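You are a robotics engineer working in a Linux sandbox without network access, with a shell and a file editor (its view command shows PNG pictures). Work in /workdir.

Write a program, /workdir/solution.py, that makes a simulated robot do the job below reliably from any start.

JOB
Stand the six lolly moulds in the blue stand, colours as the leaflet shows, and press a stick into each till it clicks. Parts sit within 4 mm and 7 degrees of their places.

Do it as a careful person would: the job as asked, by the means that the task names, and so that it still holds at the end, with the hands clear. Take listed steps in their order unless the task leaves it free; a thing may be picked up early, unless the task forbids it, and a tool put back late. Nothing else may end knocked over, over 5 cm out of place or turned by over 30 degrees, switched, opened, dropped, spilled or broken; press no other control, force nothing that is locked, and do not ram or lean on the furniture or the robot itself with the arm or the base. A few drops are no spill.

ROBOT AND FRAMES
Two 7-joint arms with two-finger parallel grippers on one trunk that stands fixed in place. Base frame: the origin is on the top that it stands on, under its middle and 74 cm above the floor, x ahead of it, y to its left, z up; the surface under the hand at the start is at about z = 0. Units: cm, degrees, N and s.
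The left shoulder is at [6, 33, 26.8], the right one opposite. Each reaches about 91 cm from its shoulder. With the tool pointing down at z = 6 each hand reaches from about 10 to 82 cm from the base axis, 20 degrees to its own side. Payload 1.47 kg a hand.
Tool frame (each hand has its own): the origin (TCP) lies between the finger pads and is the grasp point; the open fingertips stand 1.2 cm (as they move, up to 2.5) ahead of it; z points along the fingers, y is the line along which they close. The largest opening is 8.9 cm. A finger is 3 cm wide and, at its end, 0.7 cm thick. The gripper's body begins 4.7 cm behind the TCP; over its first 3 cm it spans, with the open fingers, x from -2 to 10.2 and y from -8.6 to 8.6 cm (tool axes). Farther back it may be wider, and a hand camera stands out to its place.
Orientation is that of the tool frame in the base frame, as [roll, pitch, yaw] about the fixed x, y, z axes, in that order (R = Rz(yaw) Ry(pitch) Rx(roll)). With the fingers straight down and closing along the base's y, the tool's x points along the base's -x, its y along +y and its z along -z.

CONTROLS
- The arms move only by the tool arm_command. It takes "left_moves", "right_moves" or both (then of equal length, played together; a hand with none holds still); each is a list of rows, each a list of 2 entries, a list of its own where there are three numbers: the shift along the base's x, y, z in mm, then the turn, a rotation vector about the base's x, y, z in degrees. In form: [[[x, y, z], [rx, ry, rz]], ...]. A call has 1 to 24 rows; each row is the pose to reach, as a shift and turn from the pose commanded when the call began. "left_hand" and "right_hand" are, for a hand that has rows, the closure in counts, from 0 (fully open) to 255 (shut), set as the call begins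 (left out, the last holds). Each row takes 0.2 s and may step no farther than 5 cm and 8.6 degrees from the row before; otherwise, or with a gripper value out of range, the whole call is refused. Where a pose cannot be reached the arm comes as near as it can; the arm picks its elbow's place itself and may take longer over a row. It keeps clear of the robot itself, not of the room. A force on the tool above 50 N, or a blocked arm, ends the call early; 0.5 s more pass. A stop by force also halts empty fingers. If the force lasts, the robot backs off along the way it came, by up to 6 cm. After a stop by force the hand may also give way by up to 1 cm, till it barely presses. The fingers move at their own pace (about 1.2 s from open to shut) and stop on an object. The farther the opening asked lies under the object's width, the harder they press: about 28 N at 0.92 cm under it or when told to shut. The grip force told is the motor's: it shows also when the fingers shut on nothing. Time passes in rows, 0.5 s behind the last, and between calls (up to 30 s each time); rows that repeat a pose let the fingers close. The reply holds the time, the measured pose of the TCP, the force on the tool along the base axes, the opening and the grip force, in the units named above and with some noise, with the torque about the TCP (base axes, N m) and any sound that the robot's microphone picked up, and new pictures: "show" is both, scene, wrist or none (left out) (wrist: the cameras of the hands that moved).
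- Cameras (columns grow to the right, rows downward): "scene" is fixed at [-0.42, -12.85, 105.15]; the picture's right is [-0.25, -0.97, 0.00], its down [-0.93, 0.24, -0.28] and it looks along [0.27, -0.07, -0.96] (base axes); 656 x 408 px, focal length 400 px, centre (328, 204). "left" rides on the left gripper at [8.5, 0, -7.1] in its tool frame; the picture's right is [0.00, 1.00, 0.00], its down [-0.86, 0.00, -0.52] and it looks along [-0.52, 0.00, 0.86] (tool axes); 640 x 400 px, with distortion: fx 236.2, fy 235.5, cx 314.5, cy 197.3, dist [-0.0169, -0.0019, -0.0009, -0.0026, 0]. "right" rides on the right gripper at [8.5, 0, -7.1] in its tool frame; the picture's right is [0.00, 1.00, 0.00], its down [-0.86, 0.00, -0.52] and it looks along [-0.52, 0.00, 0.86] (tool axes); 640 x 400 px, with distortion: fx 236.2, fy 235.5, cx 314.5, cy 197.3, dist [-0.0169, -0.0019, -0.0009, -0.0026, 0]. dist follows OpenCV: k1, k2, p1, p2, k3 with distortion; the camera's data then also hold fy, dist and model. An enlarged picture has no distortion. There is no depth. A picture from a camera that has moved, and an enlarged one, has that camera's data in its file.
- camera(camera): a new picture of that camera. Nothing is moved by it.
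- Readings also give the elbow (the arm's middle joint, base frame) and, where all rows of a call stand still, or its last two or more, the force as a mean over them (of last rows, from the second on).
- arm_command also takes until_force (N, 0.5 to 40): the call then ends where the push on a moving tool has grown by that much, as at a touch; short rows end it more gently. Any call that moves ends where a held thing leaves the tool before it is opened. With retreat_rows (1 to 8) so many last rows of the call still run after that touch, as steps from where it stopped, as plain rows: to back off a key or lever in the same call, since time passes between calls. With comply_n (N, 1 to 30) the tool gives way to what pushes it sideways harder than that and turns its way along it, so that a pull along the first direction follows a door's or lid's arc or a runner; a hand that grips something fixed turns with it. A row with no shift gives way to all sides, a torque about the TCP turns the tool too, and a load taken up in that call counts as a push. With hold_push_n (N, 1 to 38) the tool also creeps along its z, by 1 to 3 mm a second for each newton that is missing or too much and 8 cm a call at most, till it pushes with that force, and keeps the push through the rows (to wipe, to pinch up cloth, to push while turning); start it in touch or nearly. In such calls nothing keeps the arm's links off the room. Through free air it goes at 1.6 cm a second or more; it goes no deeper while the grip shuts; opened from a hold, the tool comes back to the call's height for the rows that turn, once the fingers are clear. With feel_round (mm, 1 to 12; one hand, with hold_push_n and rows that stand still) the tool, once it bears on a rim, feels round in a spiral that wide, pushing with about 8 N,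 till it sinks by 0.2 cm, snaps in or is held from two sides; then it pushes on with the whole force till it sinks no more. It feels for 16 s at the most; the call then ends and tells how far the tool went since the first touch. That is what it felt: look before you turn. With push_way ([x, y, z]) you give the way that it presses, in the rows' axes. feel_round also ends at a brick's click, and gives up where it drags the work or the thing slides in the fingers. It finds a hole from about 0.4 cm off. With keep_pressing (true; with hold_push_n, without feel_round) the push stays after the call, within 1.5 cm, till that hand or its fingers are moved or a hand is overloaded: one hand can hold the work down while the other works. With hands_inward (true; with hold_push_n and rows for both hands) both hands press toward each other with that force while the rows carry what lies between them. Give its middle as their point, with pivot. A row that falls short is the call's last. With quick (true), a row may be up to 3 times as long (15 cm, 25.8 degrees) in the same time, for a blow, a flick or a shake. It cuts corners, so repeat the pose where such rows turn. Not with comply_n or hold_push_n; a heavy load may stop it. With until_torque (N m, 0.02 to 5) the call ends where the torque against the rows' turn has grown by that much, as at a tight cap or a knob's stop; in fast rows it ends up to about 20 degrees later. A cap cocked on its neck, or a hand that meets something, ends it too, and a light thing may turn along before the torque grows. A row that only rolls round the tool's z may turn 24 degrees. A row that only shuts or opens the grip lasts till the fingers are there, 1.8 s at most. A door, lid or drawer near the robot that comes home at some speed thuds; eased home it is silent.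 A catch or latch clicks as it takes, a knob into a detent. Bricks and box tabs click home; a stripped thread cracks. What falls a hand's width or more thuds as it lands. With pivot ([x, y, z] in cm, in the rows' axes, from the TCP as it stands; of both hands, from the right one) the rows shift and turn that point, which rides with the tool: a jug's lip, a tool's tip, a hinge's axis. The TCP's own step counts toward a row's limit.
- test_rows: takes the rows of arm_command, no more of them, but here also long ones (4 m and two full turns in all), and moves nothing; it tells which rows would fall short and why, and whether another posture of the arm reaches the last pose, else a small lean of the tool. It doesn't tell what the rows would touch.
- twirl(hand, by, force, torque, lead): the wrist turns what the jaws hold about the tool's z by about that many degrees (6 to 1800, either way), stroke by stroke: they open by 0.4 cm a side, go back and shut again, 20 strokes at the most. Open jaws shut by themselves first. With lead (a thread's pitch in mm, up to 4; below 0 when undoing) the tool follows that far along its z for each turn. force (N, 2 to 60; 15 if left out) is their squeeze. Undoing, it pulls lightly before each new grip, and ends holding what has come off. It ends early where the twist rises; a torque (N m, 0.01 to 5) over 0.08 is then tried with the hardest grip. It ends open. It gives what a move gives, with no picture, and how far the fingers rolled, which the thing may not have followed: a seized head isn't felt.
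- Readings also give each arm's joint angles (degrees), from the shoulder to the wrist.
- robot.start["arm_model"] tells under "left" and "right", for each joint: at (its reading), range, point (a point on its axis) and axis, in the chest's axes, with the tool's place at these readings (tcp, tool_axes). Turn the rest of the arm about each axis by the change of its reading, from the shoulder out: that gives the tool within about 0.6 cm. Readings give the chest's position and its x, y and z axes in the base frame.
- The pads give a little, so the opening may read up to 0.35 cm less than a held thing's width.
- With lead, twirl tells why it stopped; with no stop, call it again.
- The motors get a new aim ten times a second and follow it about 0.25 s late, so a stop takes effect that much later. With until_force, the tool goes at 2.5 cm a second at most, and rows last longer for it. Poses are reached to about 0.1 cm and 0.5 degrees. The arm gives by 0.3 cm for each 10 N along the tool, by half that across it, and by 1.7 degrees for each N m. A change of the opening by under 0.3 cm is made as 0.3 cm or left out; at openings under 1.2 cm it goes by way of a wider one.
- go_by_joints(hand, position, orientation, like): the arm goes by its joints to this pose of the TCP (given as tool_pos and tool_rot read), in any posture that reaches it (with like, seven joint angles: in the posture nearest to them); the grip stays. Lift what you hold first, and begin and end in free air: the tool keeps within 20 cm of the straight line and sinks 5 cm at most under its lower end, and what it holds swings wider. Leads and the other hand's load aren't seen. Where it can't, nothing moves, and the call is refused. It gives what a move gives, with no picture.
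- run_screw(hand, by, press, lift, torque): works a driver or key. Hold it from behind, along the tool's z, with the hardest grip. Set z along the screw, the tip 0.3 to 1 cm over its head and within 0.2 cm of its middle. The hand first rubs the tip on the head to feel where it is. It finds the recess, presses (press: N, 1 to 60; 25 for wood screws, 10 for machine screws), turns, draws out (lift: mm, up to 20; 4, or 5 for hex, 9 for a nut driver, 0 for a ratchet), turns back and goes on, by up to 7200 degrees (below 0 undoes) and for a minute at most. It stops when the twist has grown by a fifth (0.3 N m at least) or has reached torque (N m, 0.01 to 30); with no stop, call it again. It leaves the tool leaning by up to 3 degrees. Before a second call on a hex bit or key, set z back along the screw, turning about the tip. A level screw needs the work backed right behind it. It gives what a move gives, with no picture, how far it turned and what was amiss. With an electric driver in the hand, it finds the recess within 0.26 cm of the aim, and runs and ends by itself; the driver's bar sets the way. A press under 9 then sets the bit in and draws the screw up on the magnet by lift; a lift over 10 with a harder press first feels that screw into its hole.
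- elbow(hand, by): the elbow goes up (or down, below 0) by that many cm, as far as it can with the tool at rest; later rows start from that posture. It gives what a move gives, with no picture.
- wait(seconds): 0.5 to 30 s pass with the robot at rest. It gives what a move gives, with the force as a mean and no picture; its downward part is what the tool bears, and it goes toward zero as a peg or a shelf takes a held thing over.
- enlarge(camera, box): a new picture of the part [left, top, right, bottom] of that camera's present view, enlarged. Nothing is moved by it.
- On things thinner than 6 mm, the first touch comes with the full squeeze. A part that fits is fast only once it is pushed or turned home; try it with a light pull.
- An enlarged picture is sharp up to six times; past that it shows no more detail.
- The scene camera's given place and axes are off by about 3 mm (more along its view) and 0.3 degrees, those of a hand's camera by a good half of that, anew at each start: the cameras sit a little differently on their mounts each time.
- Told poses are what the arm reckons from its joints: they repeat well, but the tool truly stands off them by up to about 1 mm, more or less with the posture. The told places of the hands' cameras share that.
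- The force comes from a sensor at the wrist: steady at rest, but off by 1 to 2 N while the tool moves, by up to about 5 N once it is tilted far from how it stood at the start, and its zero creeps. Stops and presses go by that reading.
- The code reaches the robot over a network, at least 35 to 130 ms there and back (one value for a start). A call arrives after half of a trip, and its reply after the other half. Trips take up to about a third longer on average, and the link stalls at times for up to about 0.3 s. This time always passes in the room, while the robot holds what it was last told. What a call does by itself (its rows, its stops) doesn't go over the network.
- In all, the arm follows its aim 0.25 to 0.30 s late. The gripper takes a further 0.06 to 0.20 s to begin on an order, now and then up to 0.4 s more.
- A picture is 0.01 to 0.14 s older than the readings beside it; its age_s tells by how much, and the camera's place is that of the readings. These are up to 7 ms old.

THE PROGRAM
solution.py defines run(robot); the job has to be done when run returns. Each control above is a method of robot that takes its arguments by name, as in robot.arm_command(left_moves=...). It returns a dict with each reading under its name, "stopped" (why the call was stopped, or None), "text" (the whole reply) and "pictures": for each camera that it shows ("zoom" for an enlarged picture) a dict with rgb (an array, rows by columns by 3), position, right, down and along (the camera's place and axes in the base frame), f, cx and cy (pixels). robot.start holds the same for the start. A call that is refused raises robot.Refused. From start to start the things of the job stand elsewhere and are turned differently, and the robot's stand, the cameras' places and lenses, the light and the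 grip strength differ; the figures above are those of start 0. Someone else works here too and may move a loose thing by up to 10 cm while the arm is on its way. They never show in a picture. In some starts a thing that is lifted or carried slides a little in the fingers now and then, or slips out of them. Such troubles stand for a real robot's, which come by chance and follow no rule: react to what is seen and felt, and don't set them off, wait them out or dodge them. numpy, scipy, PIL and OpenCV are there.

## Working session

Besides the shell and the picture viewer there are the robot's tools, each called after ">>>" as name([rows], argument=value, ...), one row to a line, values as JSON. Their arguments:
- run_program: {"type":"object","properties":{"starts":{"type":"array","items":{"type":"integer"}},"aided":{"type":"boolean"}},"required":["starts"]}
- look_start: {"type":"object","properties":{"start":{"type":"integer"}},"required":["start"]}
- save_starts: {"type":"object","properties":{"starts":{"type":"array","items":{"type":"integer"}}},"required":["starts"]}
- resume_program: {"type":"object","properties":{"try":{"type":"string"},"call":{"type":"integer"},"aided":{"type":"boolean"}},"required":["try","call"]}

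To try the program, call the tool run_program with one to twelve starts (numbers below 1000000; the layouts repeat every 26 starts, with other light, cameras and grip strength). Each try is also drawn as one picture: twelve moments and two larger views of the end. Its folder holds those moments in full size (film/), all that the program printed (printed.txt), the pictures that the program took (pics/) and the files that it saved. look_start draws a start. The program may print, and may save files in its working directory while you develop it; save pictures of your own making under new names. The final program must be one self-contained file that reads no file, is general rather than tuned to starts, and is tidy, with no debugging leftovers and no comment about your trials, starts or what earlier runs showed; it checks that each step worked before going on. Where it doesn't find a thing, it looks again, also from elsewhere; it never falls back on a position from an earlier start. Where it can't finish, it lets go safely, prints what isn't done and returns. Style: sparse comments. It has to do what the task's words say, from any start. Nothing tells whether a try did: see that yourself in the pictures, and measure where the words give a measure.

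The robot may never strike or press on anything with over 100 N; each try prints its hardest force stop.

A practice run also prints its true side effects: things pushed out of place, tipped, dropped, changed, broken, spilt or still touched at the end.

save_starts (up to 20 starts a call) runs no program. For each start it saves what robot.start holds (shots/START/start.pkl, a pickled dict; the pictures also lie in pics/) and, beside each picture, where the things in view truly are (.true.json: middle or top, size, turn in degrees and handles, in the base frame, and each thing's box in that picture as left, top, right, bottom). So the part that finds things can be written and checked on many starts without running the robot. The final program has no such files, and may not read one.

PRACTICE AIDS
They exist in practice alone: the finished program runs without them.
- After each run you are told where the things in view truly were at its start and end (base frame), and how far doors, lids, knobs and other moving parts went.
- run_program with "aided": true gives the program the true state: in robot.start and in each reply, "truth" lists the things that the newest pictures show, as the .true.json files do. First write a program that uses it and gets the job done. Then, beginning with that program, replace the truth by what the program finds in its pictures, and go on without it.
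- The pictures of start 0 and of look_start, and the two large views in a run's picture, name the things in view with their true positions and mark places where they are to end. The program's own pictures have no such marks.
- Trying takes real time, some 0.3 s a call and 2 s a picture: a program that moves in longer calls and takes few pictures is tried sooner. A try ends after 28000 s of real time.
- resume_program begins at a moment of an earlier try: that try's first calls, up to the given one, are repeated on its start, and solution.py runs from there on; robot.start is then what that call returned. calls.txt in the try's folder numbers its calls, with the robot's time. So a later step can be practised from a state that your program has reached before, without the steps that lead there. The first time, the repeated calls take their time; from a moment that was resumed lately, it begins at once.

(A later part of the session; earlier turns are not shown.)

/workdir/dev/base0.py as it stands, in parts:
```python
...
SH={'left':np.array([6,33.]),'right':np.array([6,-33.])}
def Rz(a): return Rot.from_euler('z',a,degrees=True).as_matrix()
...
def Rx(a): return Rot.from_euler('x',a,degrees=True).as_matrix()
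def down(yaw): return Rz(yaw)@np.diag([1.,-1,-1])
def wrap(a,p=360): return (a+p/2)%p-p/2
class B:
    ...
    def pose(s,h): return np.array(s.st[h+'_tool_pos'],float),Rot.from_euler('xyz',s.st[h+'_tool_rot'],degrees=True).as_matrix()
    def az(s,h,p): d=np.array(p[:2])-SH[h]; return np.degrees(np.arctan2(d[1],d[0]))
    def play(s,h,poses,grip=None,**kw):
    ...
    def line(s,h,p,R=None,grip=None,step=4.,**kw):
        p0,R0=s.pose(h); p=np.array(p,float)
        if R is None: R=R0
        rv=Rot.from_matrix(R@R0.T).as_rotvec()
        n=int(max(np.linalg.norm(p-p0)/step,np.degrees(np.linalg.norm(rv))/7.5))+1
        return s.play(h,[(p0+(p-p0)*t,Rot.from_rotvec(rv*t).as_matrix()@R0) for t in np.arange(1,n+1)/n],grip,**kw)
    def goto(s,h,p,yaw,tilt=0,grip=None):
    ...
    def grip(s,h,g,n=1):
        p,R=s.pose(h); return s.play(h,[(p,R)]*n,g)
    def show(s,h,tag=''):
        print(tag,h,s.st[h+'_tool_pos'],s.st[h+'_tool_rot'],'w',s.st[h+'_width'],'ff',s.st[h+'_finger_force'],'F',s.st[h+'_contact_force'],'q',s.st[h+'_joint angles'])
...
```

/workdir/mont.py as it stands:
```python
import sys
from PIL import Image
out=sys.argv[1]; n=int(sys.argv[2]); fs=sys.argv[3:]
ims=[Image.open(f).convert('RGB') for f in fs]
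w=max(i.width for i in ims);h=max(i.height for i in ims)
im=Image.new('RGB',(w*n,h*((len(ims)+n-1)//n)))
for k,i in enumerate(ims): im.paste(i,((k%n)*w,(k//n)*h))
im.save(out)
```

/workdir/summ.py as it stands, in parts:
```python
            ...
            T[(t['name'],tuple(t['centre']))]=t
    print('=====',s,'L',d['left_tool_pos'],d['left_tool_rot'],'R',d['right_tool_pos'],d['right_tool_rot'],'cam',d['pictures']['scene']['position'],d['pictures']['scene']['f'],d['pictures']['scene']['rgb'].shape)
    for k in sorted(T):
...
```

>>> run_program(starts=[5])

```text
start 5: the program ran to its end; ended at 46 s after 34 calls; force stops 0; side effects: lolly stick6 is still touched; picture: runs/006_start5/film.png
truly, at the start (base frame, cm): lolly stand middle [36.8, -28.7, 1.8], turned -90.0 degrees; carrot lolly mould middle [40.8, -1.5, 4.5], turned -90.0 degrees; mango lolly mould middle [43.6, -10.5, 4.5], turned 128.0 degrees; berry lolly mould middle [40.8, 6.0, 4.5], turned -90.0 degrees; carrot lolly mould middle [35.5, -2.3, 4.5], turned 90.0 degrees; mango lolly mould middle [28.7, 2.1, 4.5], turned -178.0 degrees; berry lolly mould middle [20.4, -0.4, 4.0], turned 103.0 degrees; lolly stick middle [37.0, -54.2, 2.6], turned -180.0 degrees; lolly stick middle [36.5, -66.2, 2.6], turned -98.0 degrees; lolly stick middle [32.5, -46.2, 2.6], turned 177.0 degrees; lolly stick middle [27.3, -49.5, 2.5], turned -141.0 degrees; lolly stick middle [28.3, -59.5, 2.6], turned -2.0 degrees; lolly stick middle [29.2, -63.9, 6.0], turned -93.0 degrees; white mould tray middle [35.8, -1.5, 0.7], turned -90.0 degrees; smoothie lollies leaflet middle [60.2, -29.1, 13.3], turned -93.0 degrees; white stick tray middle [34.6, -56.6, 3.1], turned -93.0 degrees
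truly, at the end (base frame, cm): lolly stand middle [36.8, -28.7, 1.8], turned -90.0 degrees; carrot lolly mould middle [40.8, -1.5, 4.5], turned -90.0 degrees; mango lolly mould middle [43.6, -10.5, 4.5], turned 128.0 degrees; berry lolly mould middle [40.8, 6.0, 4.5], turned -90.0 degrees; carrot lolly mould middle [35.5, -2.3, 4.5], turned 90.0 degrees; mango lolly mould middle [28.7, 2.1, 4.5], turned -178.0 degrees; berry lolly mould middle [20.4, -0.4, 4.0], turned 103.0 degrees; lolly stick middle [37.0, -54.2, 2.6], turned -180.0 degrees; lolly stick middle [36.5, -66.2, 2.6], turned -98.0 degrees; lolly stick middle [32.5, -46.2, 2.6], turned 177.0 degrees; lolly stick middle [27.3, -49.5, 2.5], turned -141.0 degrees; lolly stick middle [28.3, -59.5, 2.6], turned -2.0 degrees; lolly stick middle [32.1, -14.0, 20.2], turned -90.0 degrees; white mould tray middle [35.8, -1.5, 0.7], turned -90.0 degrees; smoothie lollies leaflet middle [60.2, -29.1, 13.3], turned -93.0 degrees
 left [32.03, 11.95, 29.95] [-179.8, 0.4, 90.0] w 8.88 ff 0.0 F [0.2, -0.1, 0.0] q [18.4, -29.7, 16.1, 131.7, 8.5, 77.1, 120.6]
 left [32.01, -0.48, 25.64] [179.6, 58.7, 89.6] w 8.88 ff 0.0 F [-0.6, 0.2, 0.0] q [43.2, -27.0, -6.0, 153.9, 79.2, 41.3, 67.8]
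[0.09, 39.3, 55.29]
 right [32.01, -16.08, 22.0] [-179.8, 0.1, -0.3] w 8.88 ff 0.0 F [0.2, -0.1, 0.1] q [-2.9, -37.0, 31.0, 146.3, 19.8, 67.8, 15.3]
0 right [32.04, -15.96, 21.96] [-179.9, 0.0, -89.8] w 8.88 ff 0.0 F [0.1, -0.1, -0.1] q [-23.4, -47.8, 46.4, 144.9, 33.8, 75.1, 91.9]
100 right [32.04, -15.96, 21.96] [-179.9, 0.0, -89.8] w 5.4 ff 0.1 F [0.1, -0.2, 0.1] q [-23.4, -47.8, 46.4, 144.9, 33.8, 75.1, 91.9]
180 right [32.01, -15.96, 22.06] [-179.9, 0.0, -89.8] w 2.61 ff 0.0 F [-0.2, -0.3, -0.3] q [-23.4, -47.9, 46.3, 144.8, 33.7, 75.3, 91.9]
255 right [32.01, -15.96, 22.06] [-179.9, 0.0, -89.8] w 0.0 ff 22.0 F [0.0, -0.3, -0.1] q [-23.4, -47.9, 46.3, 144.8, 33.7, 75.3, 91.9]
 right [29.29, -63.84, 14.0] [-180.0, -0.2, -93.0] w 2.4 ff 0.0 F [-0.3, -0.4, 0.0] q [-62.2, -8.8, 9.2, 142.0, 1.7, 46.5, 38.8]
STOP stopped in row 2 (right hand): the force on the tool changed by as much as was asked; the commanded pose now lies on the row's line, as far along as the tool got
 right [29.21, -63.86, 9.81] [-180.0, -0.2, -93.0] w 2.4 ff 0.0 F [-0.2, 0.2, 1.0] q [-61.8, -3.5, 8.9, 144.7, 0.6, 38.5, 39.5]
 right [29.23, -63.89, 10.35] [-179.9, -0.3, -93.0] w 1.2 ff 26.8 F [0.2, 0.0, -0.2] q [-61.8, -4.2, 8.8, 144.5, 0.7, 39.3, 39.4]
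 right [29.16, -63.78, 21.76] [-180.0, -0.3, -93.0] w 1.2 ff 26.9 F [-0.2, -0.2, -0.5] q [-60.5, -15.7, 7.1, 134.9, 2.0, 60.5, 38.3]
 right [31.93, -14.03, 27.02] [180.0, 0.2, 0.1] w 1.2 ff 27.4 F [-0.2, 0.2, -0.4] q [-10.3, -39.6, 36.1, 137.1, 22.6, 77.8, 13.9]
 right [32.04, -14.1, 24.98] [179.9, -0.1, -0.1] w 1.2 ff 27.3 F [0.0, -0.2, -0.1] q [-9.9, -39.2, 37.3, 140.1, 23.3, 74.2, 14.0]
 right [32.06, -13.95, 25.01] [-180.0, -0.2, -90.0] w 1.2 ff 27.1 F [-0.1, -0.3, -0.2] q [-30.4, -52.5, 49.6, 138.1, 37.2, 83.6, 90.4]
```

```bash
cd /workdir/runs/006_start5/pics; ls *.png | tr '\n' ' '; Z=($(ls *zoom.png)); python3 /workdir/mont.py /workdir/viz/a.png 2 ${Z[0]} ${Z[1]} ${Z[2]} ${Z[3]} ${Z[4]} $(ls *left.png | tail -1);  python3 /workdir/mont.py /workdir/viz/b.png 2 ${Z[5]} ${Z[6]} ${Z[7]} $(ls *right.png | tail -2) $(ls *scene.png | tail -1)
```

```text
000_left.png 000_right.png 000_scene.png 008_left.png 009_zoom.png 013_zoom.png 015_zoom.png 017_zoom.png 019_zoom.png 020_left.png 021_scene.png 028_right.png 032_right.png 035_zoom.png 039_zoom.png 040_zoom.png 
```

View /workdir/viz/a.png

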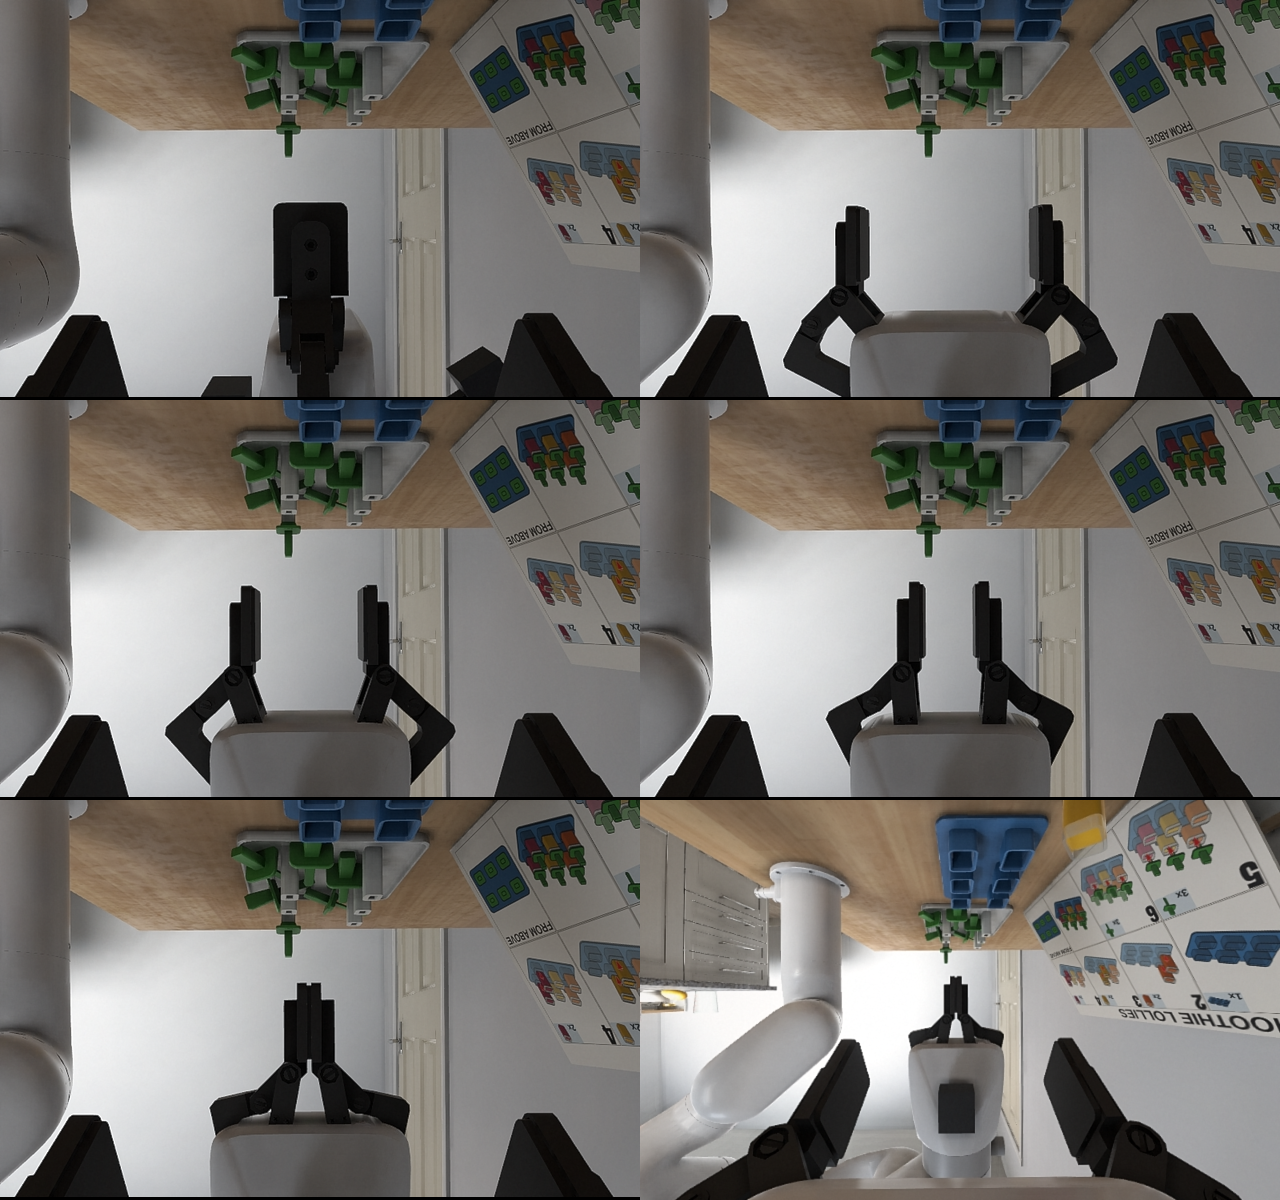

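View /workdir/viz/b.png

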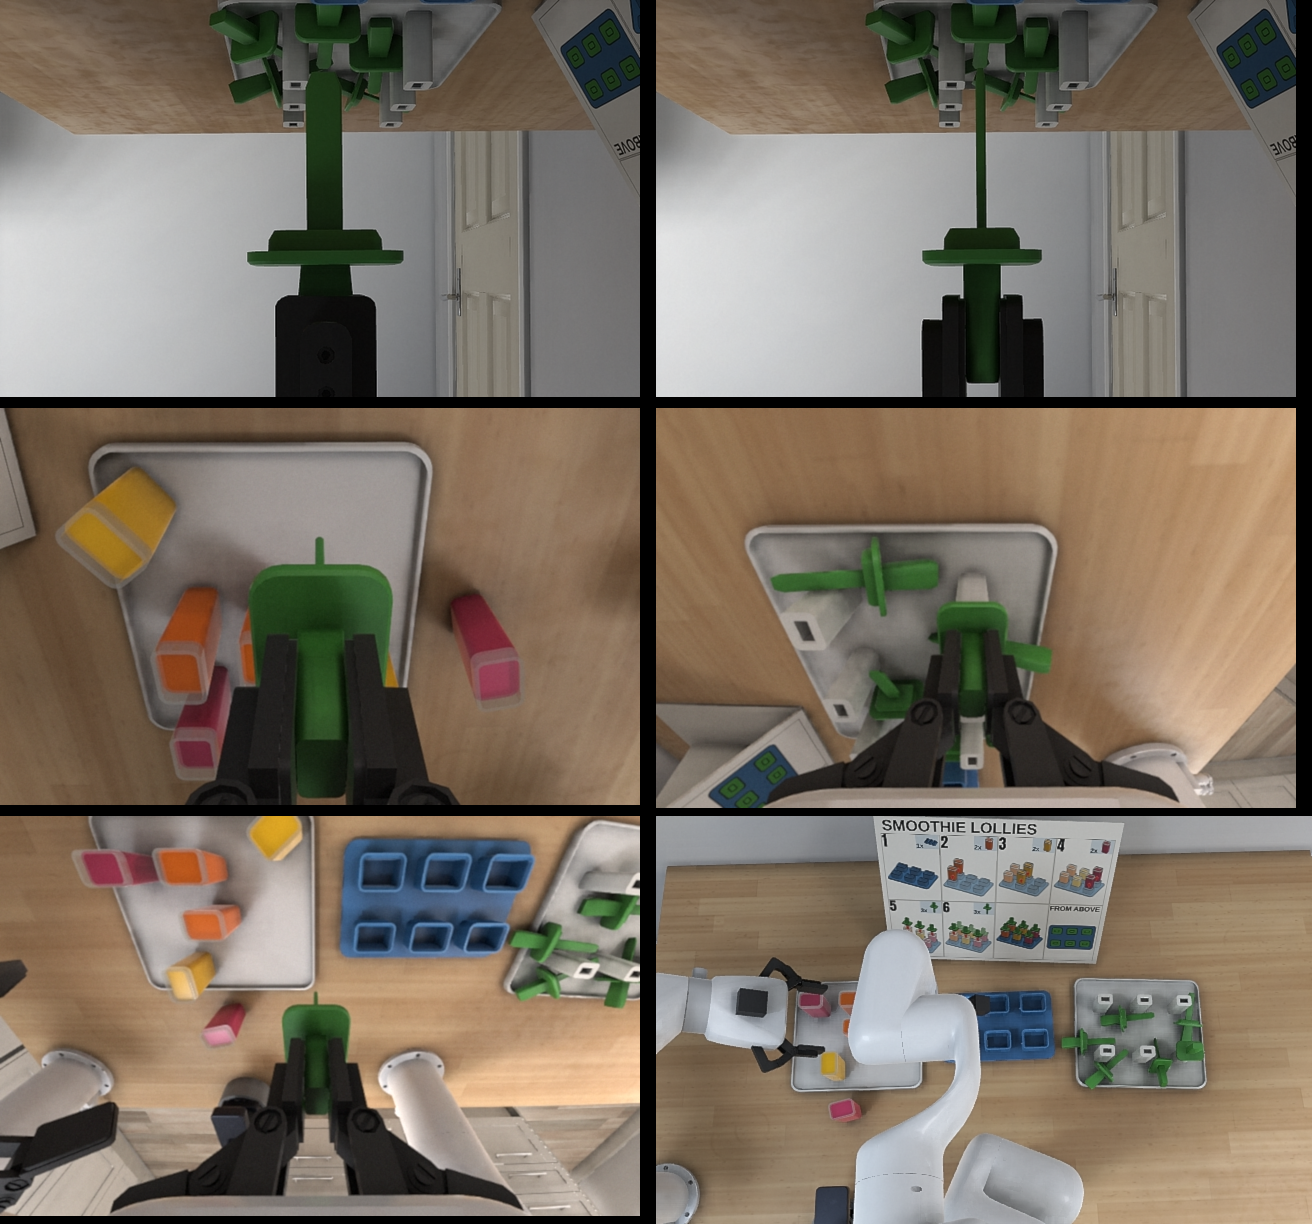

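```bash
cd /workdir; cat > dev/rect.py <<'E'
import json,numpy as np,cv2
from PIL import Image
def load(f):
    c=json.load(open(f[:-4]+'.json')); c={k:np.array(v) if isinstance(v,list) else v for k,v in c.items()}; c['rgb']=np.array(Image.open(f).convert('RGB')); return c
def proj(c,P):
    d=P-c['position']; z=d@c['along']; x=d@c['right']/z; y=d@c['down']/z
    if 'dist' in c:
        k1,k2,p1,p2,k3=c['dist']; r=x*x+y*y; s=1+k1*r+k2*r*r
        x,y=x*s+2*p1*x*y+p2*(r+2*x*x),y*s+p1*(r+2*y*y)+2*p2*x*y
    return c['cx']+c['f']*x,c['cy']+c.get('fy',c['f'])*y
def rect(f,o,ex,ey,xr,yr,s=40,gamma=.6,grid=1):
    c=load(f); X,Y=np.meshgrid(np.arange(xr[0],xr[1],1/s),np.arange(yr[0],yr[1],1/s))
    u,v=proj(c,np.array(o)+X[...,None]*np.array(ex)+Y[...,None]*np.array(ey))
    im=cv2.remap(c['rgb'],(u-.5).astype('f4'),(v-.5).astype('f4'),cv2.INTER_CUBIC); im=(255*(im/255)**gamma).astype('u1')
    o=im.copy()
    for x in np.arange(np.ceil(xr[0]),xr[1],grid):
        cv2.line(o,(int(round((x-xr[0])*s)),0),(int(round((x-xr[0])*s)),im.shape[0]),(255,0,0),1); cv2.putText(im,'%g'%x,(int((x-xr[0])*s)+2,12),0,.4,(255,255,0))
    for y in np.arange(np.ceil(yr[0]),yr[1],grid):
        cv2.line(o,(0,int(round((y-yr[0])*s))),(im.shape[1],int(round((y-yr[0])*s))),(255,0,0),1); cv2.putText(im,'%g'%y,(2,int((y-yr[0])*s)-2),0,.4,(255,255,0))
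    return cv2.addWeighted(im,.7,o,.3,0)
E
python3 - <<'E'
import sys; sys.path.insert(0,'dev')
from rect import *
d='runs/006_start5/pics/'
a=rect(d+'035_zoom.png',[32.04,-14.1,24.98],[1,0,0],[0,0,-1],(-3.2,3.2),(-1,10.5),70)
b=rect(d+'039_zoom.png',[32.06,-13.95,25.01],[1,0,0],[0,0,-1],(-3.2,3.2),(-1,10.5),70)
Image.fromarray(np.hstack([a,b])).save('viz/a.png')
L=[rect(d+f,[32.02,-15.96,22],[1,0,0],[0,0,-1],(-10,10),(-8,3.5),32) for f in ('009_zoom.png','013_zoom.png','015_zoom.png','017_zoom.png')]
Image.fromarray(np.vstack([np.hstack(L[:2]),np.hstack(L[2:])])).save('viz/b.png')
E
```

```text
(no output)
```

View /workdir/viz/a.png

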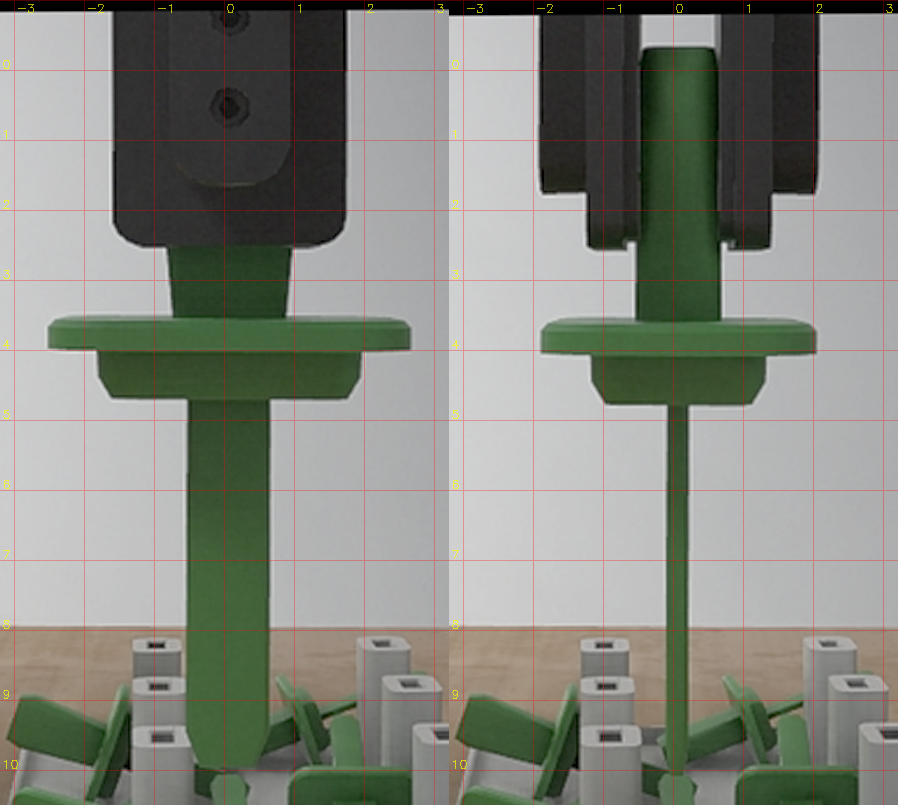

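View /workdir/viz/b.png

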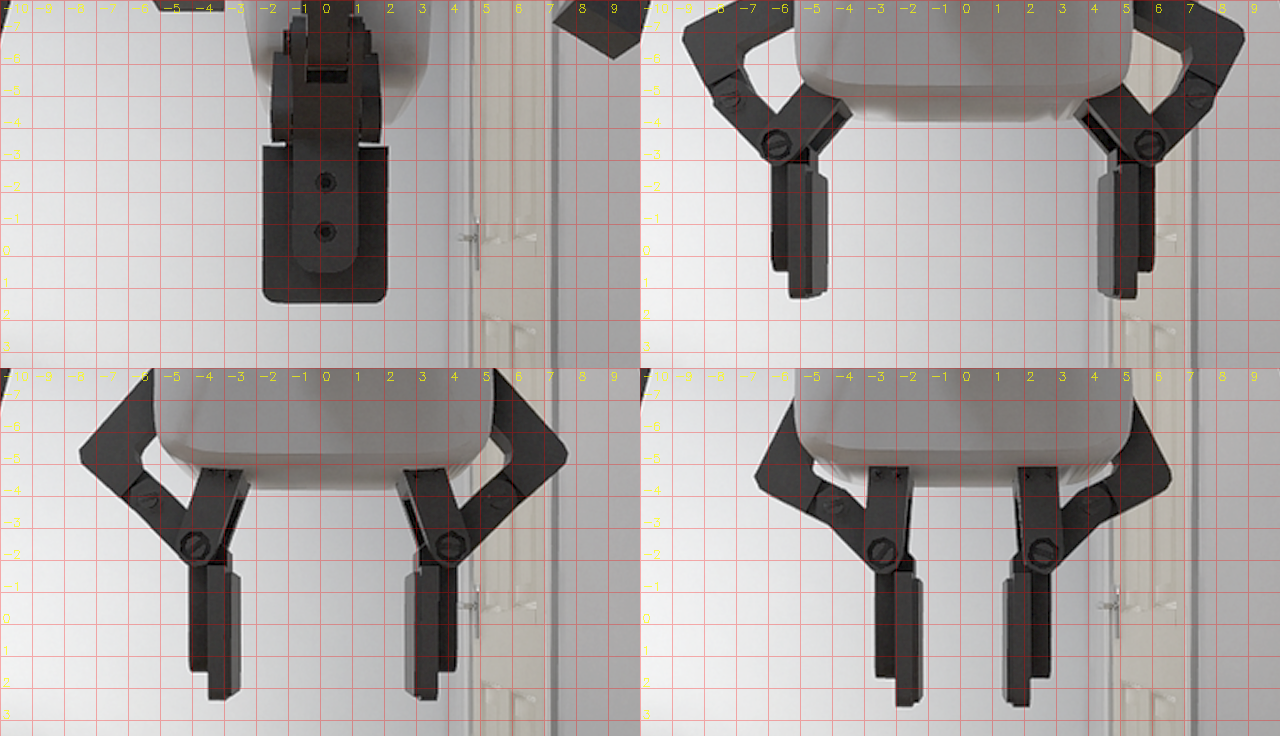

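```bash
cd /workdir; python3 - <<'E'
import sys; sys.path.insert(0,'dev')
from rect import *
d='runs/005_start5/pics/'
a=rect(d+'025_zoom.png',[36.8,-28.7,3.6],[0,-1,0],[-1,0,0],(-11,11),(-6.5,6.5),36,.8)
c,s=np.cos(np.radians(-93)),np.sin(np.radians(-93))
b=rect(d+'010_zoom.png',[34.6,-56.6,6.2],[c,s,0],[s,-c,0],(-10,3.5),(-8,5),36,1)
r1=np.hstack([a,b])
e=rect(d+'029_zoom.png',[40.8,-1.5,8.5],[0,-1,0],[-1,0,0],(-3,3),(-2.5,2.5),80,1)
f=rect(d+'029_zoom.png',[40.8,-1.5,7.5],[0,-1,0],[-1,0,0],(-3,3),(-2.5,2.5),80,1)
d='runs/004_start2/pics/'
n=np.array([22.1-67.06,-16.2+97.72]); n/=np.linalg.norm(n)
g=rect(d+'003_zoom.png',[22.1,-16.2,0],[n[1],-n[0],0],[0,0,-1],(-3.5,3.5),(-9.5,.5),40,1)
r2=np.hstack([e,f,g]); W=max(r1.shape[1],r2.shape[1])
p=lambda r: np.pad(r,((0,0),(0,W-r.shape[1]),(0,0)))
Image.fromarray(np.vstack([p(r1),p(r2)])).save('viz/a.png')
d='runs/006_start5/pics/'
Image.fromarray(np.hstack([load(d+f)['rgb'][170:330,240:400].repeat(3,0).repeat(3,1) for f in ('028_right.png','032_right.png')])).save('viz/b.png')
E
```

```text
(no output)
```

View /workdir/viz/a.png

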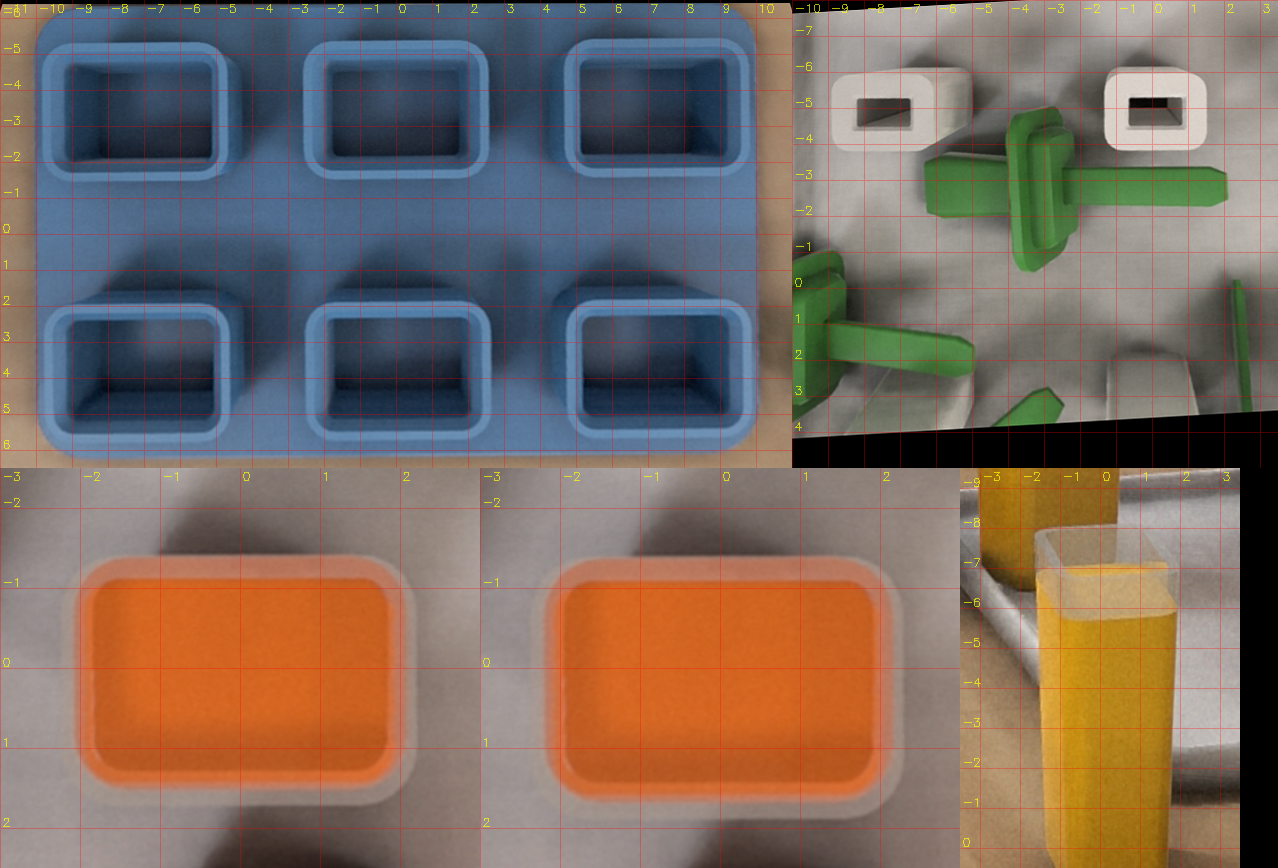

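View /workdir/viz/b.png

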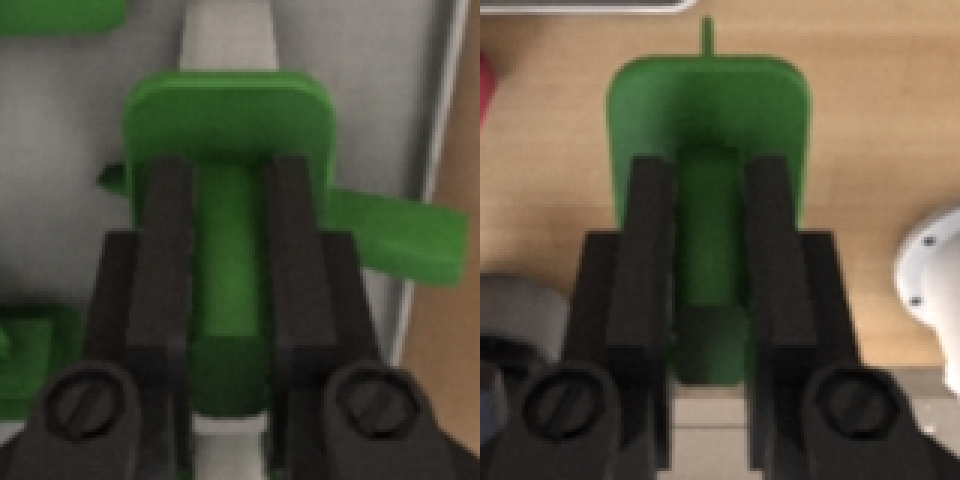

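```bash
cd /workdir; python3 - <<'E'
import pickle,numpy as np
from scipy.spatial.transform import Rotation as Rot
from PIL import Image
np.set_printoptions(precision=2,suppress=True,linewidth=200)
im=Image.new('RGB',(320*4,200*7))
for s in range(26):
    d=pickle.load(open(f'shots/{s}/start.pkl','rb')); o=[]
    for h in ('left','right'):
        p=d['pictures'][h]; R=Rot.from_euler('xyz',d[h+'_tool_rot'],degrees=True).as_matrix()
        o.append(f"{R.T@(p['position']-d[h+'_tool_pos'])} {R.T@p['along']} f{p['f']} {p['cx']} {p['cy']} {p['rgb'].shape[:2]} {p.get('model')} {p['dist'][0]}")
    if s<9 or s in(13,14): print(s,*o,d['right_width'])
    im.paste(Image.fromarray(d['pictures']['right']['rgb']).resize((320,200)),(s%4*320,s//4*200))
im.save('viz/a.png')
E
```

```text
0 [ 8.58 -0.08 -7.02] [-0.52 -0.    0.86] f236.2 314.5 197.3 (400, 640) radial -0.0169 [ 8.42 -0.01 -7.16] [-0.52 -0.    0.86] f236.2 314.5 197.3 (400, 640) radial -0.0169 8.88
1 [ 8.59 -0.05 -6.95] [-0.52 -0.    0.86] f236.2 314.5 197.3 (400, 640) radial -0.0169 [ 8.44 -0.04 -7.16] [-0.52  0.    0.86] f236.2 314.5 197.3 (400, 640) radial -0.0169 8.87
2 [ 8.58 -0.06 -7.01] [-0.52  0.    0.86] f236.2 314.5 197.3 (400, 640) radial -0.0169 [ 8.44 -0.02 -7.16] [-0.52  0.    0.86] f236.2 314.5 197.3 (400, 640) radial -0.0169 8.88
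3 [ 8.57 -0.08 -7.  ] [-0.52 -0.    0.86] f236.2 314.5 197.3 (400, 640) radial -0.0169 [ 8.42 -0.04 -7.17] [-0.52  0.    0.86] f236.2 314.5 197.3 (400, 640) radial -0.0169 8.88
4 [ 8.56 -0.08 -7.04] [-0.52  0.    0.86] f236.2 314.5 197.3 (400, 640) radial -0.0169 [ 8.41  0.01 -7.15] [-0.52  0.    0.86] f236.2 314.5 197.3 (400, 640) radial -0.0169 8.87
5 [ 8.59 -0.07 -6.99] [-0.52  0.    0.86] f236.2 314.5 197.3 (400, 640) radial -0.0169 [ 8.43 -0.05 -7.16] [-0.52  0.    0.86] f236.2 314.5 197.3 (400, 640) radial -0.0169 8.88
6 [ 8.57 -0.06 -7.03] [-0.52  0.    0.86] f236.2 314.5 197.3 (400, 640) radial -0.0169 [ 8.42 -0.02 -7.13] [-0.52  0.    0.86] f236.2 314.5 197.3 (400, 640) radial -0.0169 8.87
7 [ 8.58 -0.08 -7.01] [-0.52 -0.    0.86] f236.2 314.5 197.3 (400, 640) radial -0.0169 [ 8.41 -0.03 -7.15] [-0.52 -0.    0.86] f236.2 314.5 197.3 (400, 640) radial -0.0169 8.88
8 [ 8.61 -0.07 -7.01] [-0.52 -0.    0.86] f236.2 314.5 197.3 (400, 640) radial -0.0169 [ 8.44  0.   -7.18] [-0.52 -0.    0.86] f236.2 314.5 197.3 (400, 640) radial -0.0169 8.88
13 [ 8.58 -0.07 -7.03] [-0.52 -0.    0.86] f236.2 314.5 197.3 (400, 640) radial -0.0169 [ 8.4  -0.03 -7.17] [-0.52 -0.    0.86] f236.2 314.5 197.3 (400, 640) radial -0.0169 8.87
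14 [ 8.57 -0.1  -7.  ] [-0.52 -0.    0.86] f236.2 314.5 197.3 (400, 640) radial -0.0169 [ 8.44 -0.03 -7.16] [-0.52  0.    0.86] f236.2 314.5 197.3 (400, 640) radial -0.0169 8.88
```

View /workdir/viz/a.png

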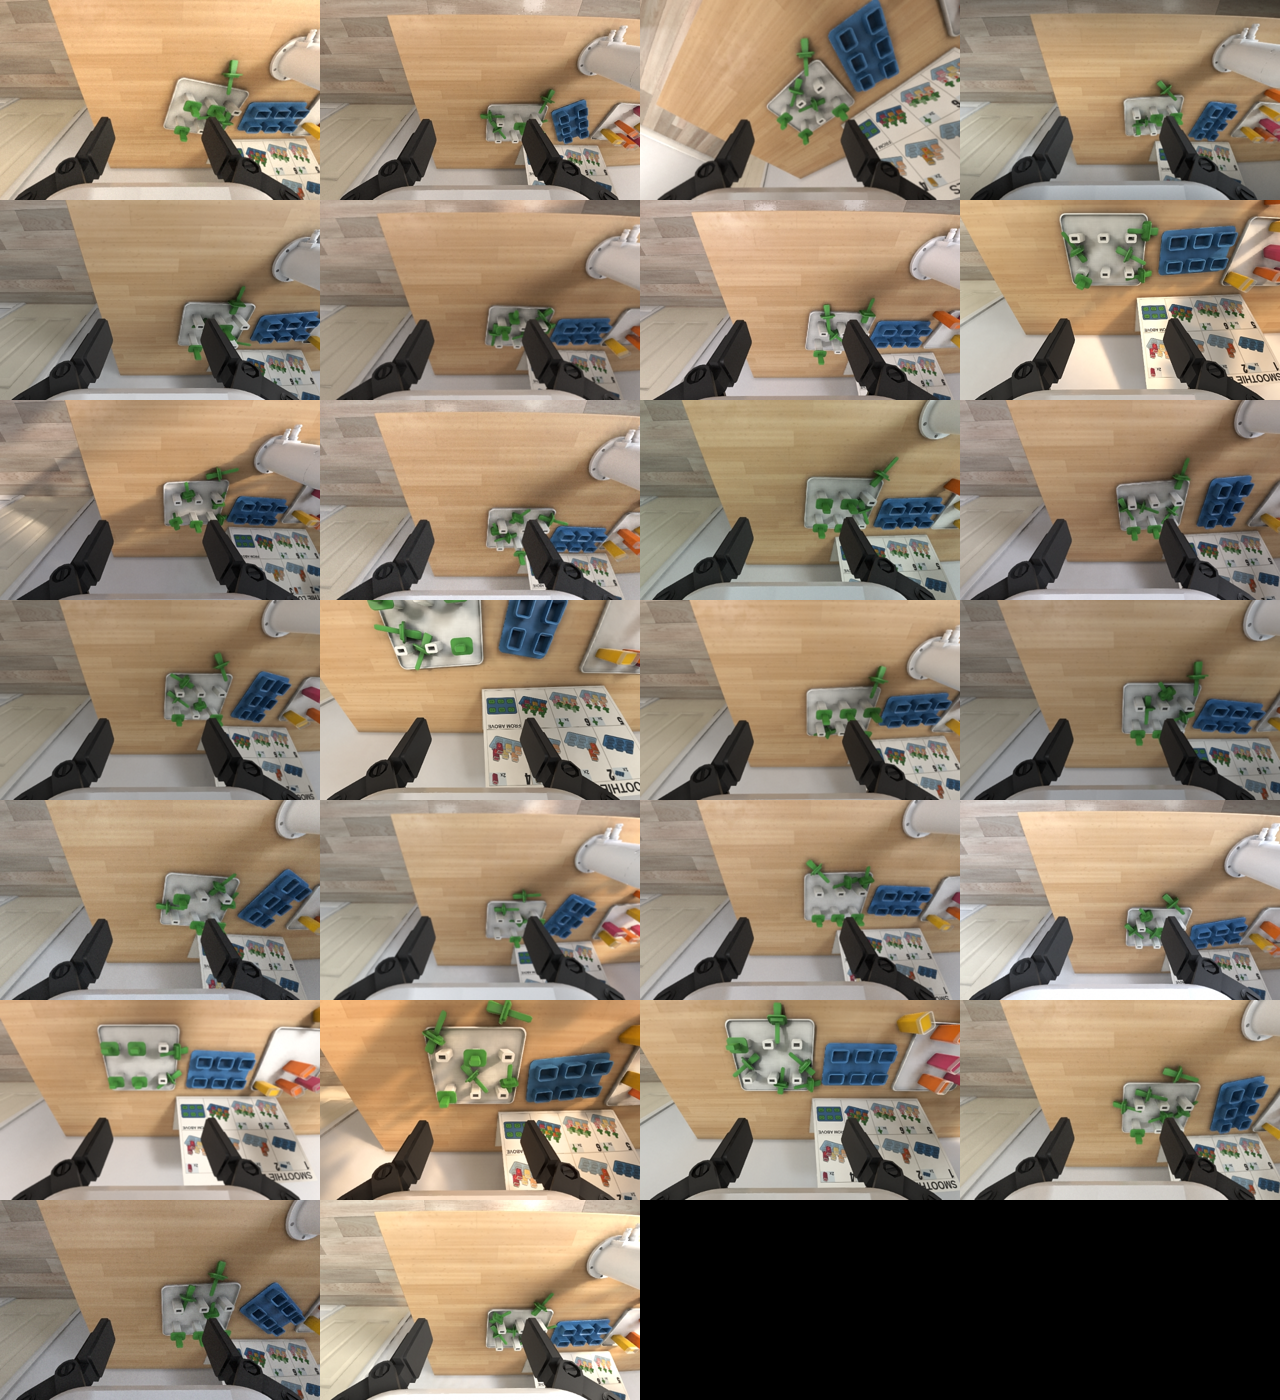

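```bash
cd /workdir; cat >> dev/base0.py <<'E'
def cnt(w): return int(np.clip(round((8.95-w)/8.95*255),0,255))
def T(R,p):
    M=np.eye(4); M[:3,:3]=R; M[:3,3]=p; return M
inv=np.linalg.inv
def unit(v): v=np.array(v,float); return v/np.linalg.norm(v)
def frame(x,z):
    z=unit(z); y=unit(np.cross(z,x)); return np.column_stack([np.cross(y,z),y,z])
def swing_twist(R):
    z=R[:,2]; ax=np.cross([0,0,-1],z); n=np.linalg.norm(ax)
    sw=ax/max(n,1e-9)*np.arctan2(n,-z[2]); x=Rot.from_rotvec(-sw).apply(R[:,0])
    return sw,np.degrees(np.arctan2(x[1],x[0]))
def go(s,h,M,grip=None):
    p0,R0=s.pose(h); p,R=M[:3,3],M[:3,:3]
    s0,y0=swing_twist(R0); s1,y1=swing_twist(R)
    a0,a1=s.az(h,p0),s.az(h,p); r0,r1=np.linalg.norm(p0[:2]-SH[h]),np.linalg.norm(p[:2]-SH[h])
    y0=a0+wrap(y0-a0); y1=a1+wrap(y1-a1)
    n=int(max(np.hypot(np.hypot(np.radians(a1-a0)*max(r0,r1),r1-r0),p[2]-p0[2])/4,(abs(y1-y0)+np.degrees(np.linalg.norm(s1-s0)))/7.5))+1
    P=[]
    for t in np.arange(1,n+1)/n:
        a=np.radians(a0+(a1-a0)*t); r=r0+(r1-r0)*t
        P.append((np.array([*(SH[h]+r*np.array([np.cos(a),np.sin(a)])),p0[2]+(p[2]-p0[2])*t]),Rot.from_rotvec(s0+(s1-s0)*t).as_matrix()@down(y0+(y1-y0)*t)))
    return s.play(h,P,grip)
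B.go=go
def ln(s,h,M,**k): return s.line(h,M[:3,3],M[:3,:3],**k)
B.ln=ln
def tr(x,y,z): return T(np.eye(3),[x,y,z])
def vee(GL,GR,at):
    zl,zr=GL[:3,2],GR[:3,2]
    A=frame(zr-zl,zl+zr); W=frame([0,1,0],[0,0,-1]); R=W@A.T
    return T(R,np.array(at)-R@(GL[:3,3]+GR[:3,3])/2)
E
cat dev/base0.py > solution.py; cat >> solution.py <<'E'
def run(robot):
    b=B(robot); h='right'
    b.goto('left',[25,35,30],0)
    def txt(r): print([l for l in r['text'].split('\n') if not l.startswith(('left_','right_','chest','clock'))])
    S=T(Rz(-13),[35.9,-28.3,0])
    for (x,y,yaw,z0),sock in (((42.4,0.1,20,.5),(7.2,3.6)),((19.5,-4.2,18,0),(7.2,-3.6))):
        b.goto(h,[x,y,22],yaw,grip=cnt(4.6)); b.line(h,[x,y,z0+8]); b.line(h,[x,y,z0+8]);  b.show(h,'at')
        b.grip(h,cnt(2.6)); b.show(h,'grip'); robot.camera(camera=h)
        b.line(h,[x,y,20]); q=(S@[*sock,0,1])[:3]
        b.goto(h,[q[0],q[1],20],-13); b.line(h,[q[0],q[1],13]); b.line(h,[q[0],q[1],13]); b.show(h,'over'); robot.enlarge(camera=h,box=[195,120,435,330])
        r=b.line(h,[q[0],q[1],7],until_force=4); b.show(h,'down'); txt(r)
        b.grip(h,cnt(4.4)); b.line(h,[q[0],q[1],22])
    b.goto(h,[40.6,-48,22],-91,grip=cnt(2.4)); b.line(h,[40.6,-48,10.1]); b.line(h,[40.6,-48,10.1]); b.grip(h,255); b.line(h,[40.6,-48,22])
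    q=(S@[7.2,3.6,0,1])[:3]
    def insert(q):
        b.goto(h,[q[0],q[1],22],-13); b.line(h,[q[0],q[1],19]); b.line(h,[q[0],q[1],19]); robot.enlarge(camera=h,box=[195,120,435,330])
        r=b.line(h,[q[0],q[1],9],until_force=3); b.show(h,'touch'); txt(r); robot.enlarge(camera=h,box=[195,120,435,330])
        for k in range(9):
            p,R=b.pose(h); r=b.play(h,[(p+[0,0,-.15],R)]*2); b.show(h,'press'); txt(r)
            if abs(b.st['right_contact_force'][2])>36: break
        b.grip(h,cnt(2.4)); b.show(h,'rel'); b.line(h,[q[0],q[1],24]); robot.camera(camera=h)
    insert(q)
    R=Rz(-64)@Rx(109); K=T(R,np.array([22,-48.6,2.1])+R@[0,0,.85])
    bd=-R[:,2]; c=(K@[0,0,2.7,1])[:3]
    M=T(frame(bd,[0,0,-1]),[c[0],c[1],2.75])
    b.go(h,tr(0,0,20)@M,grip=cnt(3.2)); b.ln(h,tr(0,0,2)@M); b.ln(h,M); b.grip(h,255); b.show(h,'lying'); robot.camera(camera=h)
    G1=inv(K)@T(*b.pose(h)[::-1]); b.ln(h,tr(0,0,20)@M)
    be=np.radians(20); best=[]
    for sg in (1,-1):
        zl=np.array([sg*np.cos(be),0,np.sin(be)]); GL=T(frame([0,0,-1],zl),np.array([0,0,-3.8])-1.3*zl)
        W=vee(GL,G1,[32,2,20]); best.append(((W@G1)[0,0],GL,W))
    _,GL,W=max(best,key=lambda t:t[0])
    r=b.go(h,W@G1); b.show(h,'present'); txt(r)
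    r=b.go('left',W@GL@tr(0,0,-8),grip=cnt(2)); b.show('left','pre'); txt(r); robot.camera(camera='left'); robot.camera(camera='right')
    r=b.ln('left',W@GL,step=2); r=b.ln('left',W@GL); b.show('left','in'); print((W@GL)[:3,3]); txt(r); robot.camera(camera='scene')
    b.grip('left',255); b.show('left','shut'); b.grip(h,cnt(3.4)); b.ln(h,W@G1@tr(0,0,-10))
    G2=T(frame([np.sign(GL[0,2]),0,0],[0,0,-1]),[0,0,3.2]); W=vee(GL,G2,[32,2,20])
    r=b.go('left',W@GL); b.show('left','turned'); txt(r)
    r=b.go(h,W@G2@tr(0,0,-8),grip=cnt(2.6)); b.show(h,'pre'); txt(r); robot.camera(camera='left'); robot.camera(camera='right')
    r=b.ln(h,W@G2,step=2); r=b.ln(h,W@G2); b.show(h,'in'); print((W@G2)[:3,3]); txt(r); robot.camera(camera='scene')
    b.grip(h,255); b.show(h,'shut'); b.grip('left',cnt(2)); b.ln('left',W@GL@tr(0,0,-10))
    insert((S@[7.2,-3.6,0,1])[:3])
E
```

```text
(no output)
```

>>> run_program(starts=[12], aided=true)

```text
start 12: the program crashed; ended at 110 s after 80 calls; force stops 0; side effects: lolly stick4 is still touched; picture: runs/007_start12/film.png
truly, at the start (base frame, cm): lolly stand middle [35.9, -28.3, 1.8], turned -13.0 degrees; carrot lolly mould middle [42.4, 0.1, 4.5], turned 20.0 degrees; mango lolly mould middle [43.7, -10.5, 4.5], turned 134.0 degrees; berry lolly mould middle [43.6, 8.8, 4.5], turned 171.0 degrees; carrot lolly mould middle [19.5, -4.2, 4.0], turned 18.0 degrees; mango lolly mould middle [28.1, 3.9, 4.5], turned 82.0 degrees; berry lolly mould middle [31.5, -9.0, 4.5], turned 114.0 degrees; lolly stick middle [40.6, -48.0, 6.0], turned -91.0 degrees; lolly stick middle [36.9, -53.7, 2.6], turned 106.0 degrees; lolly stick middle [40.5, -63.0, 6.0], turned -91.0 degrees; lolly stick middle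 [22.0, -48.6, 2.1], turned -64.0 degrees; lolly stick middle [26.6, -62.2, 2.9], turned 148.0 degrees; lolly stick middle [34.7, -62.6, 2.6], turned -31.0 degrees; white mould tray middle [37.0, -0.9, 0.7], turned -92.0 degrees; smoothie lollies leaflet middle [61.6, -26.9, 13.3], turned -93.0 degrees; white stick tray middle [35.6, -55.4, 3.1], turned -91.0 degrees
truly, at the end (base frame, cm): lolly stand middle [35.9, -28.3, 1.8], turned -13.0 degrees; carrot lolly mould middle [43.8, -26.3, 4.8], turned -13.0 degrees; mango lolly mould middle [43.7, -10.5, 4.5], turned 134.0 degrees; berry lolly mould middle [43.6, 8.8, 4.5], turned 171.0 degrees; carrot lolly mould middle [42.1, -33.4, 4.8], turned -13.0 degrees; mango lolly mould middle [28.1, 3.9, 4.5], turned 82.0 degrees; berry lolly mould middle [31.5, -9.0, 4.5], turned 114.0 degrees; lolly stick middle [43.8, -26.3, 7.9], turned -13.0 degrees; lolly stick middle [36.9, -53.7, 2.6], turned 106.0 degrees; lolly stick middle [40.5, -63.0, 6.0], turned -91.0 degrees; lolly stick middle [32.1, 2.1, 19.1], turned -90.0 degrees; lolly stick middle [26.5, -62.0, 3.0], turned 136.0 degrees; lolly stick middle [34.7, -62.6, 2.6], turned -31.0 degrees; white mould tray middle [37.0, -0.9, 0.7], turned -92.0 degrees; smoothie lollies leaflet middle [61.6, -26.9, 13.3], turned -93.0 degrees
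2] q [22.6, -24.1, 24.3, 154.9, 74.6, 37.9, -30.2]
["right joints allow a turn about the tool's z of: [200.0, -150.0]"]
pre left [34.85, 8.45, 27.18] [139.9, -11.8, -13.7] w 1.97 ff 0.1 F [-0.1, 0.1, -0.3] q [13.7, -32.3, 6.7, 148.4, 51.3, 59.4, -24.0]
["left joints allow a turn about the tool's z of: [240.0, -210.0]"]
in left [34.95, 3.05, 21.33] [139.8, -11.9, -13.6] w 1.97 ff 0.0 F [-0.1, 0.3, -0.1] q [19.2, -21.7, 13.4, 149.6, 62.3, 45.1, -29.2]
[34.89777554  3.07206546 21.27732357]
["left joints allow a turn about the tool's z of: [150.0, -210.0]"]
shut left [34.92, 2.99, 21.38] [139.5, -11.7, -13.4] w 0.32 ff 25.5 F [-0.8, -1.3, 0.9] q [19.2, -21.7, 13.4, 149.6, 62.6, 45.2, -29.1]
turned left [31.95, 5.48, 18.37] [179.7, 54.9, 90.0] w 0.32 ff 24.7 F [-0.2, 0.2, -0.2] q [14.9, -24.6, 10.9, 160.7, 82.6, 52.2, 54.7]
["left joints allow a turn about the tool's z of: [230.0, -120.0]"]
pre right [31.99, -7.91, 26.22] [179.5, 55.0, -90.4] w 2.57 ff 0.1 F [0.1, 0.0, -0.1] q [3.0, -37.9, 12.3, 157.4, 70.2, 67.2, 68.9]
["right joints allow a turn about the tool's z of: [110.0, -250.0]"]
in right [32.09, -1.42, 21.59] [179.8, 55.0, -90.4] w 2.57 ff 0.1 F [0.0, 0.0, 0.3] q [8.6, -26.4, 23.3, 155.8, 85.5, 53.5, 62.3]
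[32.         -1.39948098 21.63469284]
["right joints allow a turn about the tool's z of: [110.0, -230.0]"]
shut right [31.99, -1.38, 21.59] [179.6, 55.0, -90.4] w 1.19 ff 27.7 F [-2.7, -0.1, 0.6] q [8.6, -26.5, 23.2, 155.9, 85.4, 53.7, 62.3]
Traceback (most recent call last):
  File "solution.py", line 123, in run
    insert((S@[7.2,-3.6,0,1])[:3])
    ~~~~~~^^^^^^^^^^^^^^^^^^^^^^^^
  File "solution.py", line 97, in insert
    b.goto(h,[q[0],q[1],22],-13); b.line(h,[q[0],q[1],19]); b.line(h,[q[0],q[1],19]); robot.enlarge(camera=h,box=[195,120,435,330])
    ~~~~~~^^^^^^^^^^^^^^^^^^^^^^
  File "solution.py", line 41, in goto
    return s.play(h,P,grip)
           ~~~~~~^^^^^^^^^^
  File "solution.py", line 21, in play
    r=s.up(s.r.arm_command(**a,**kw))
           ~~~~~~~~~~~~~~~^^^^^^^^^^
Refused: row 1 steps farther than a row can; nothing moved
```

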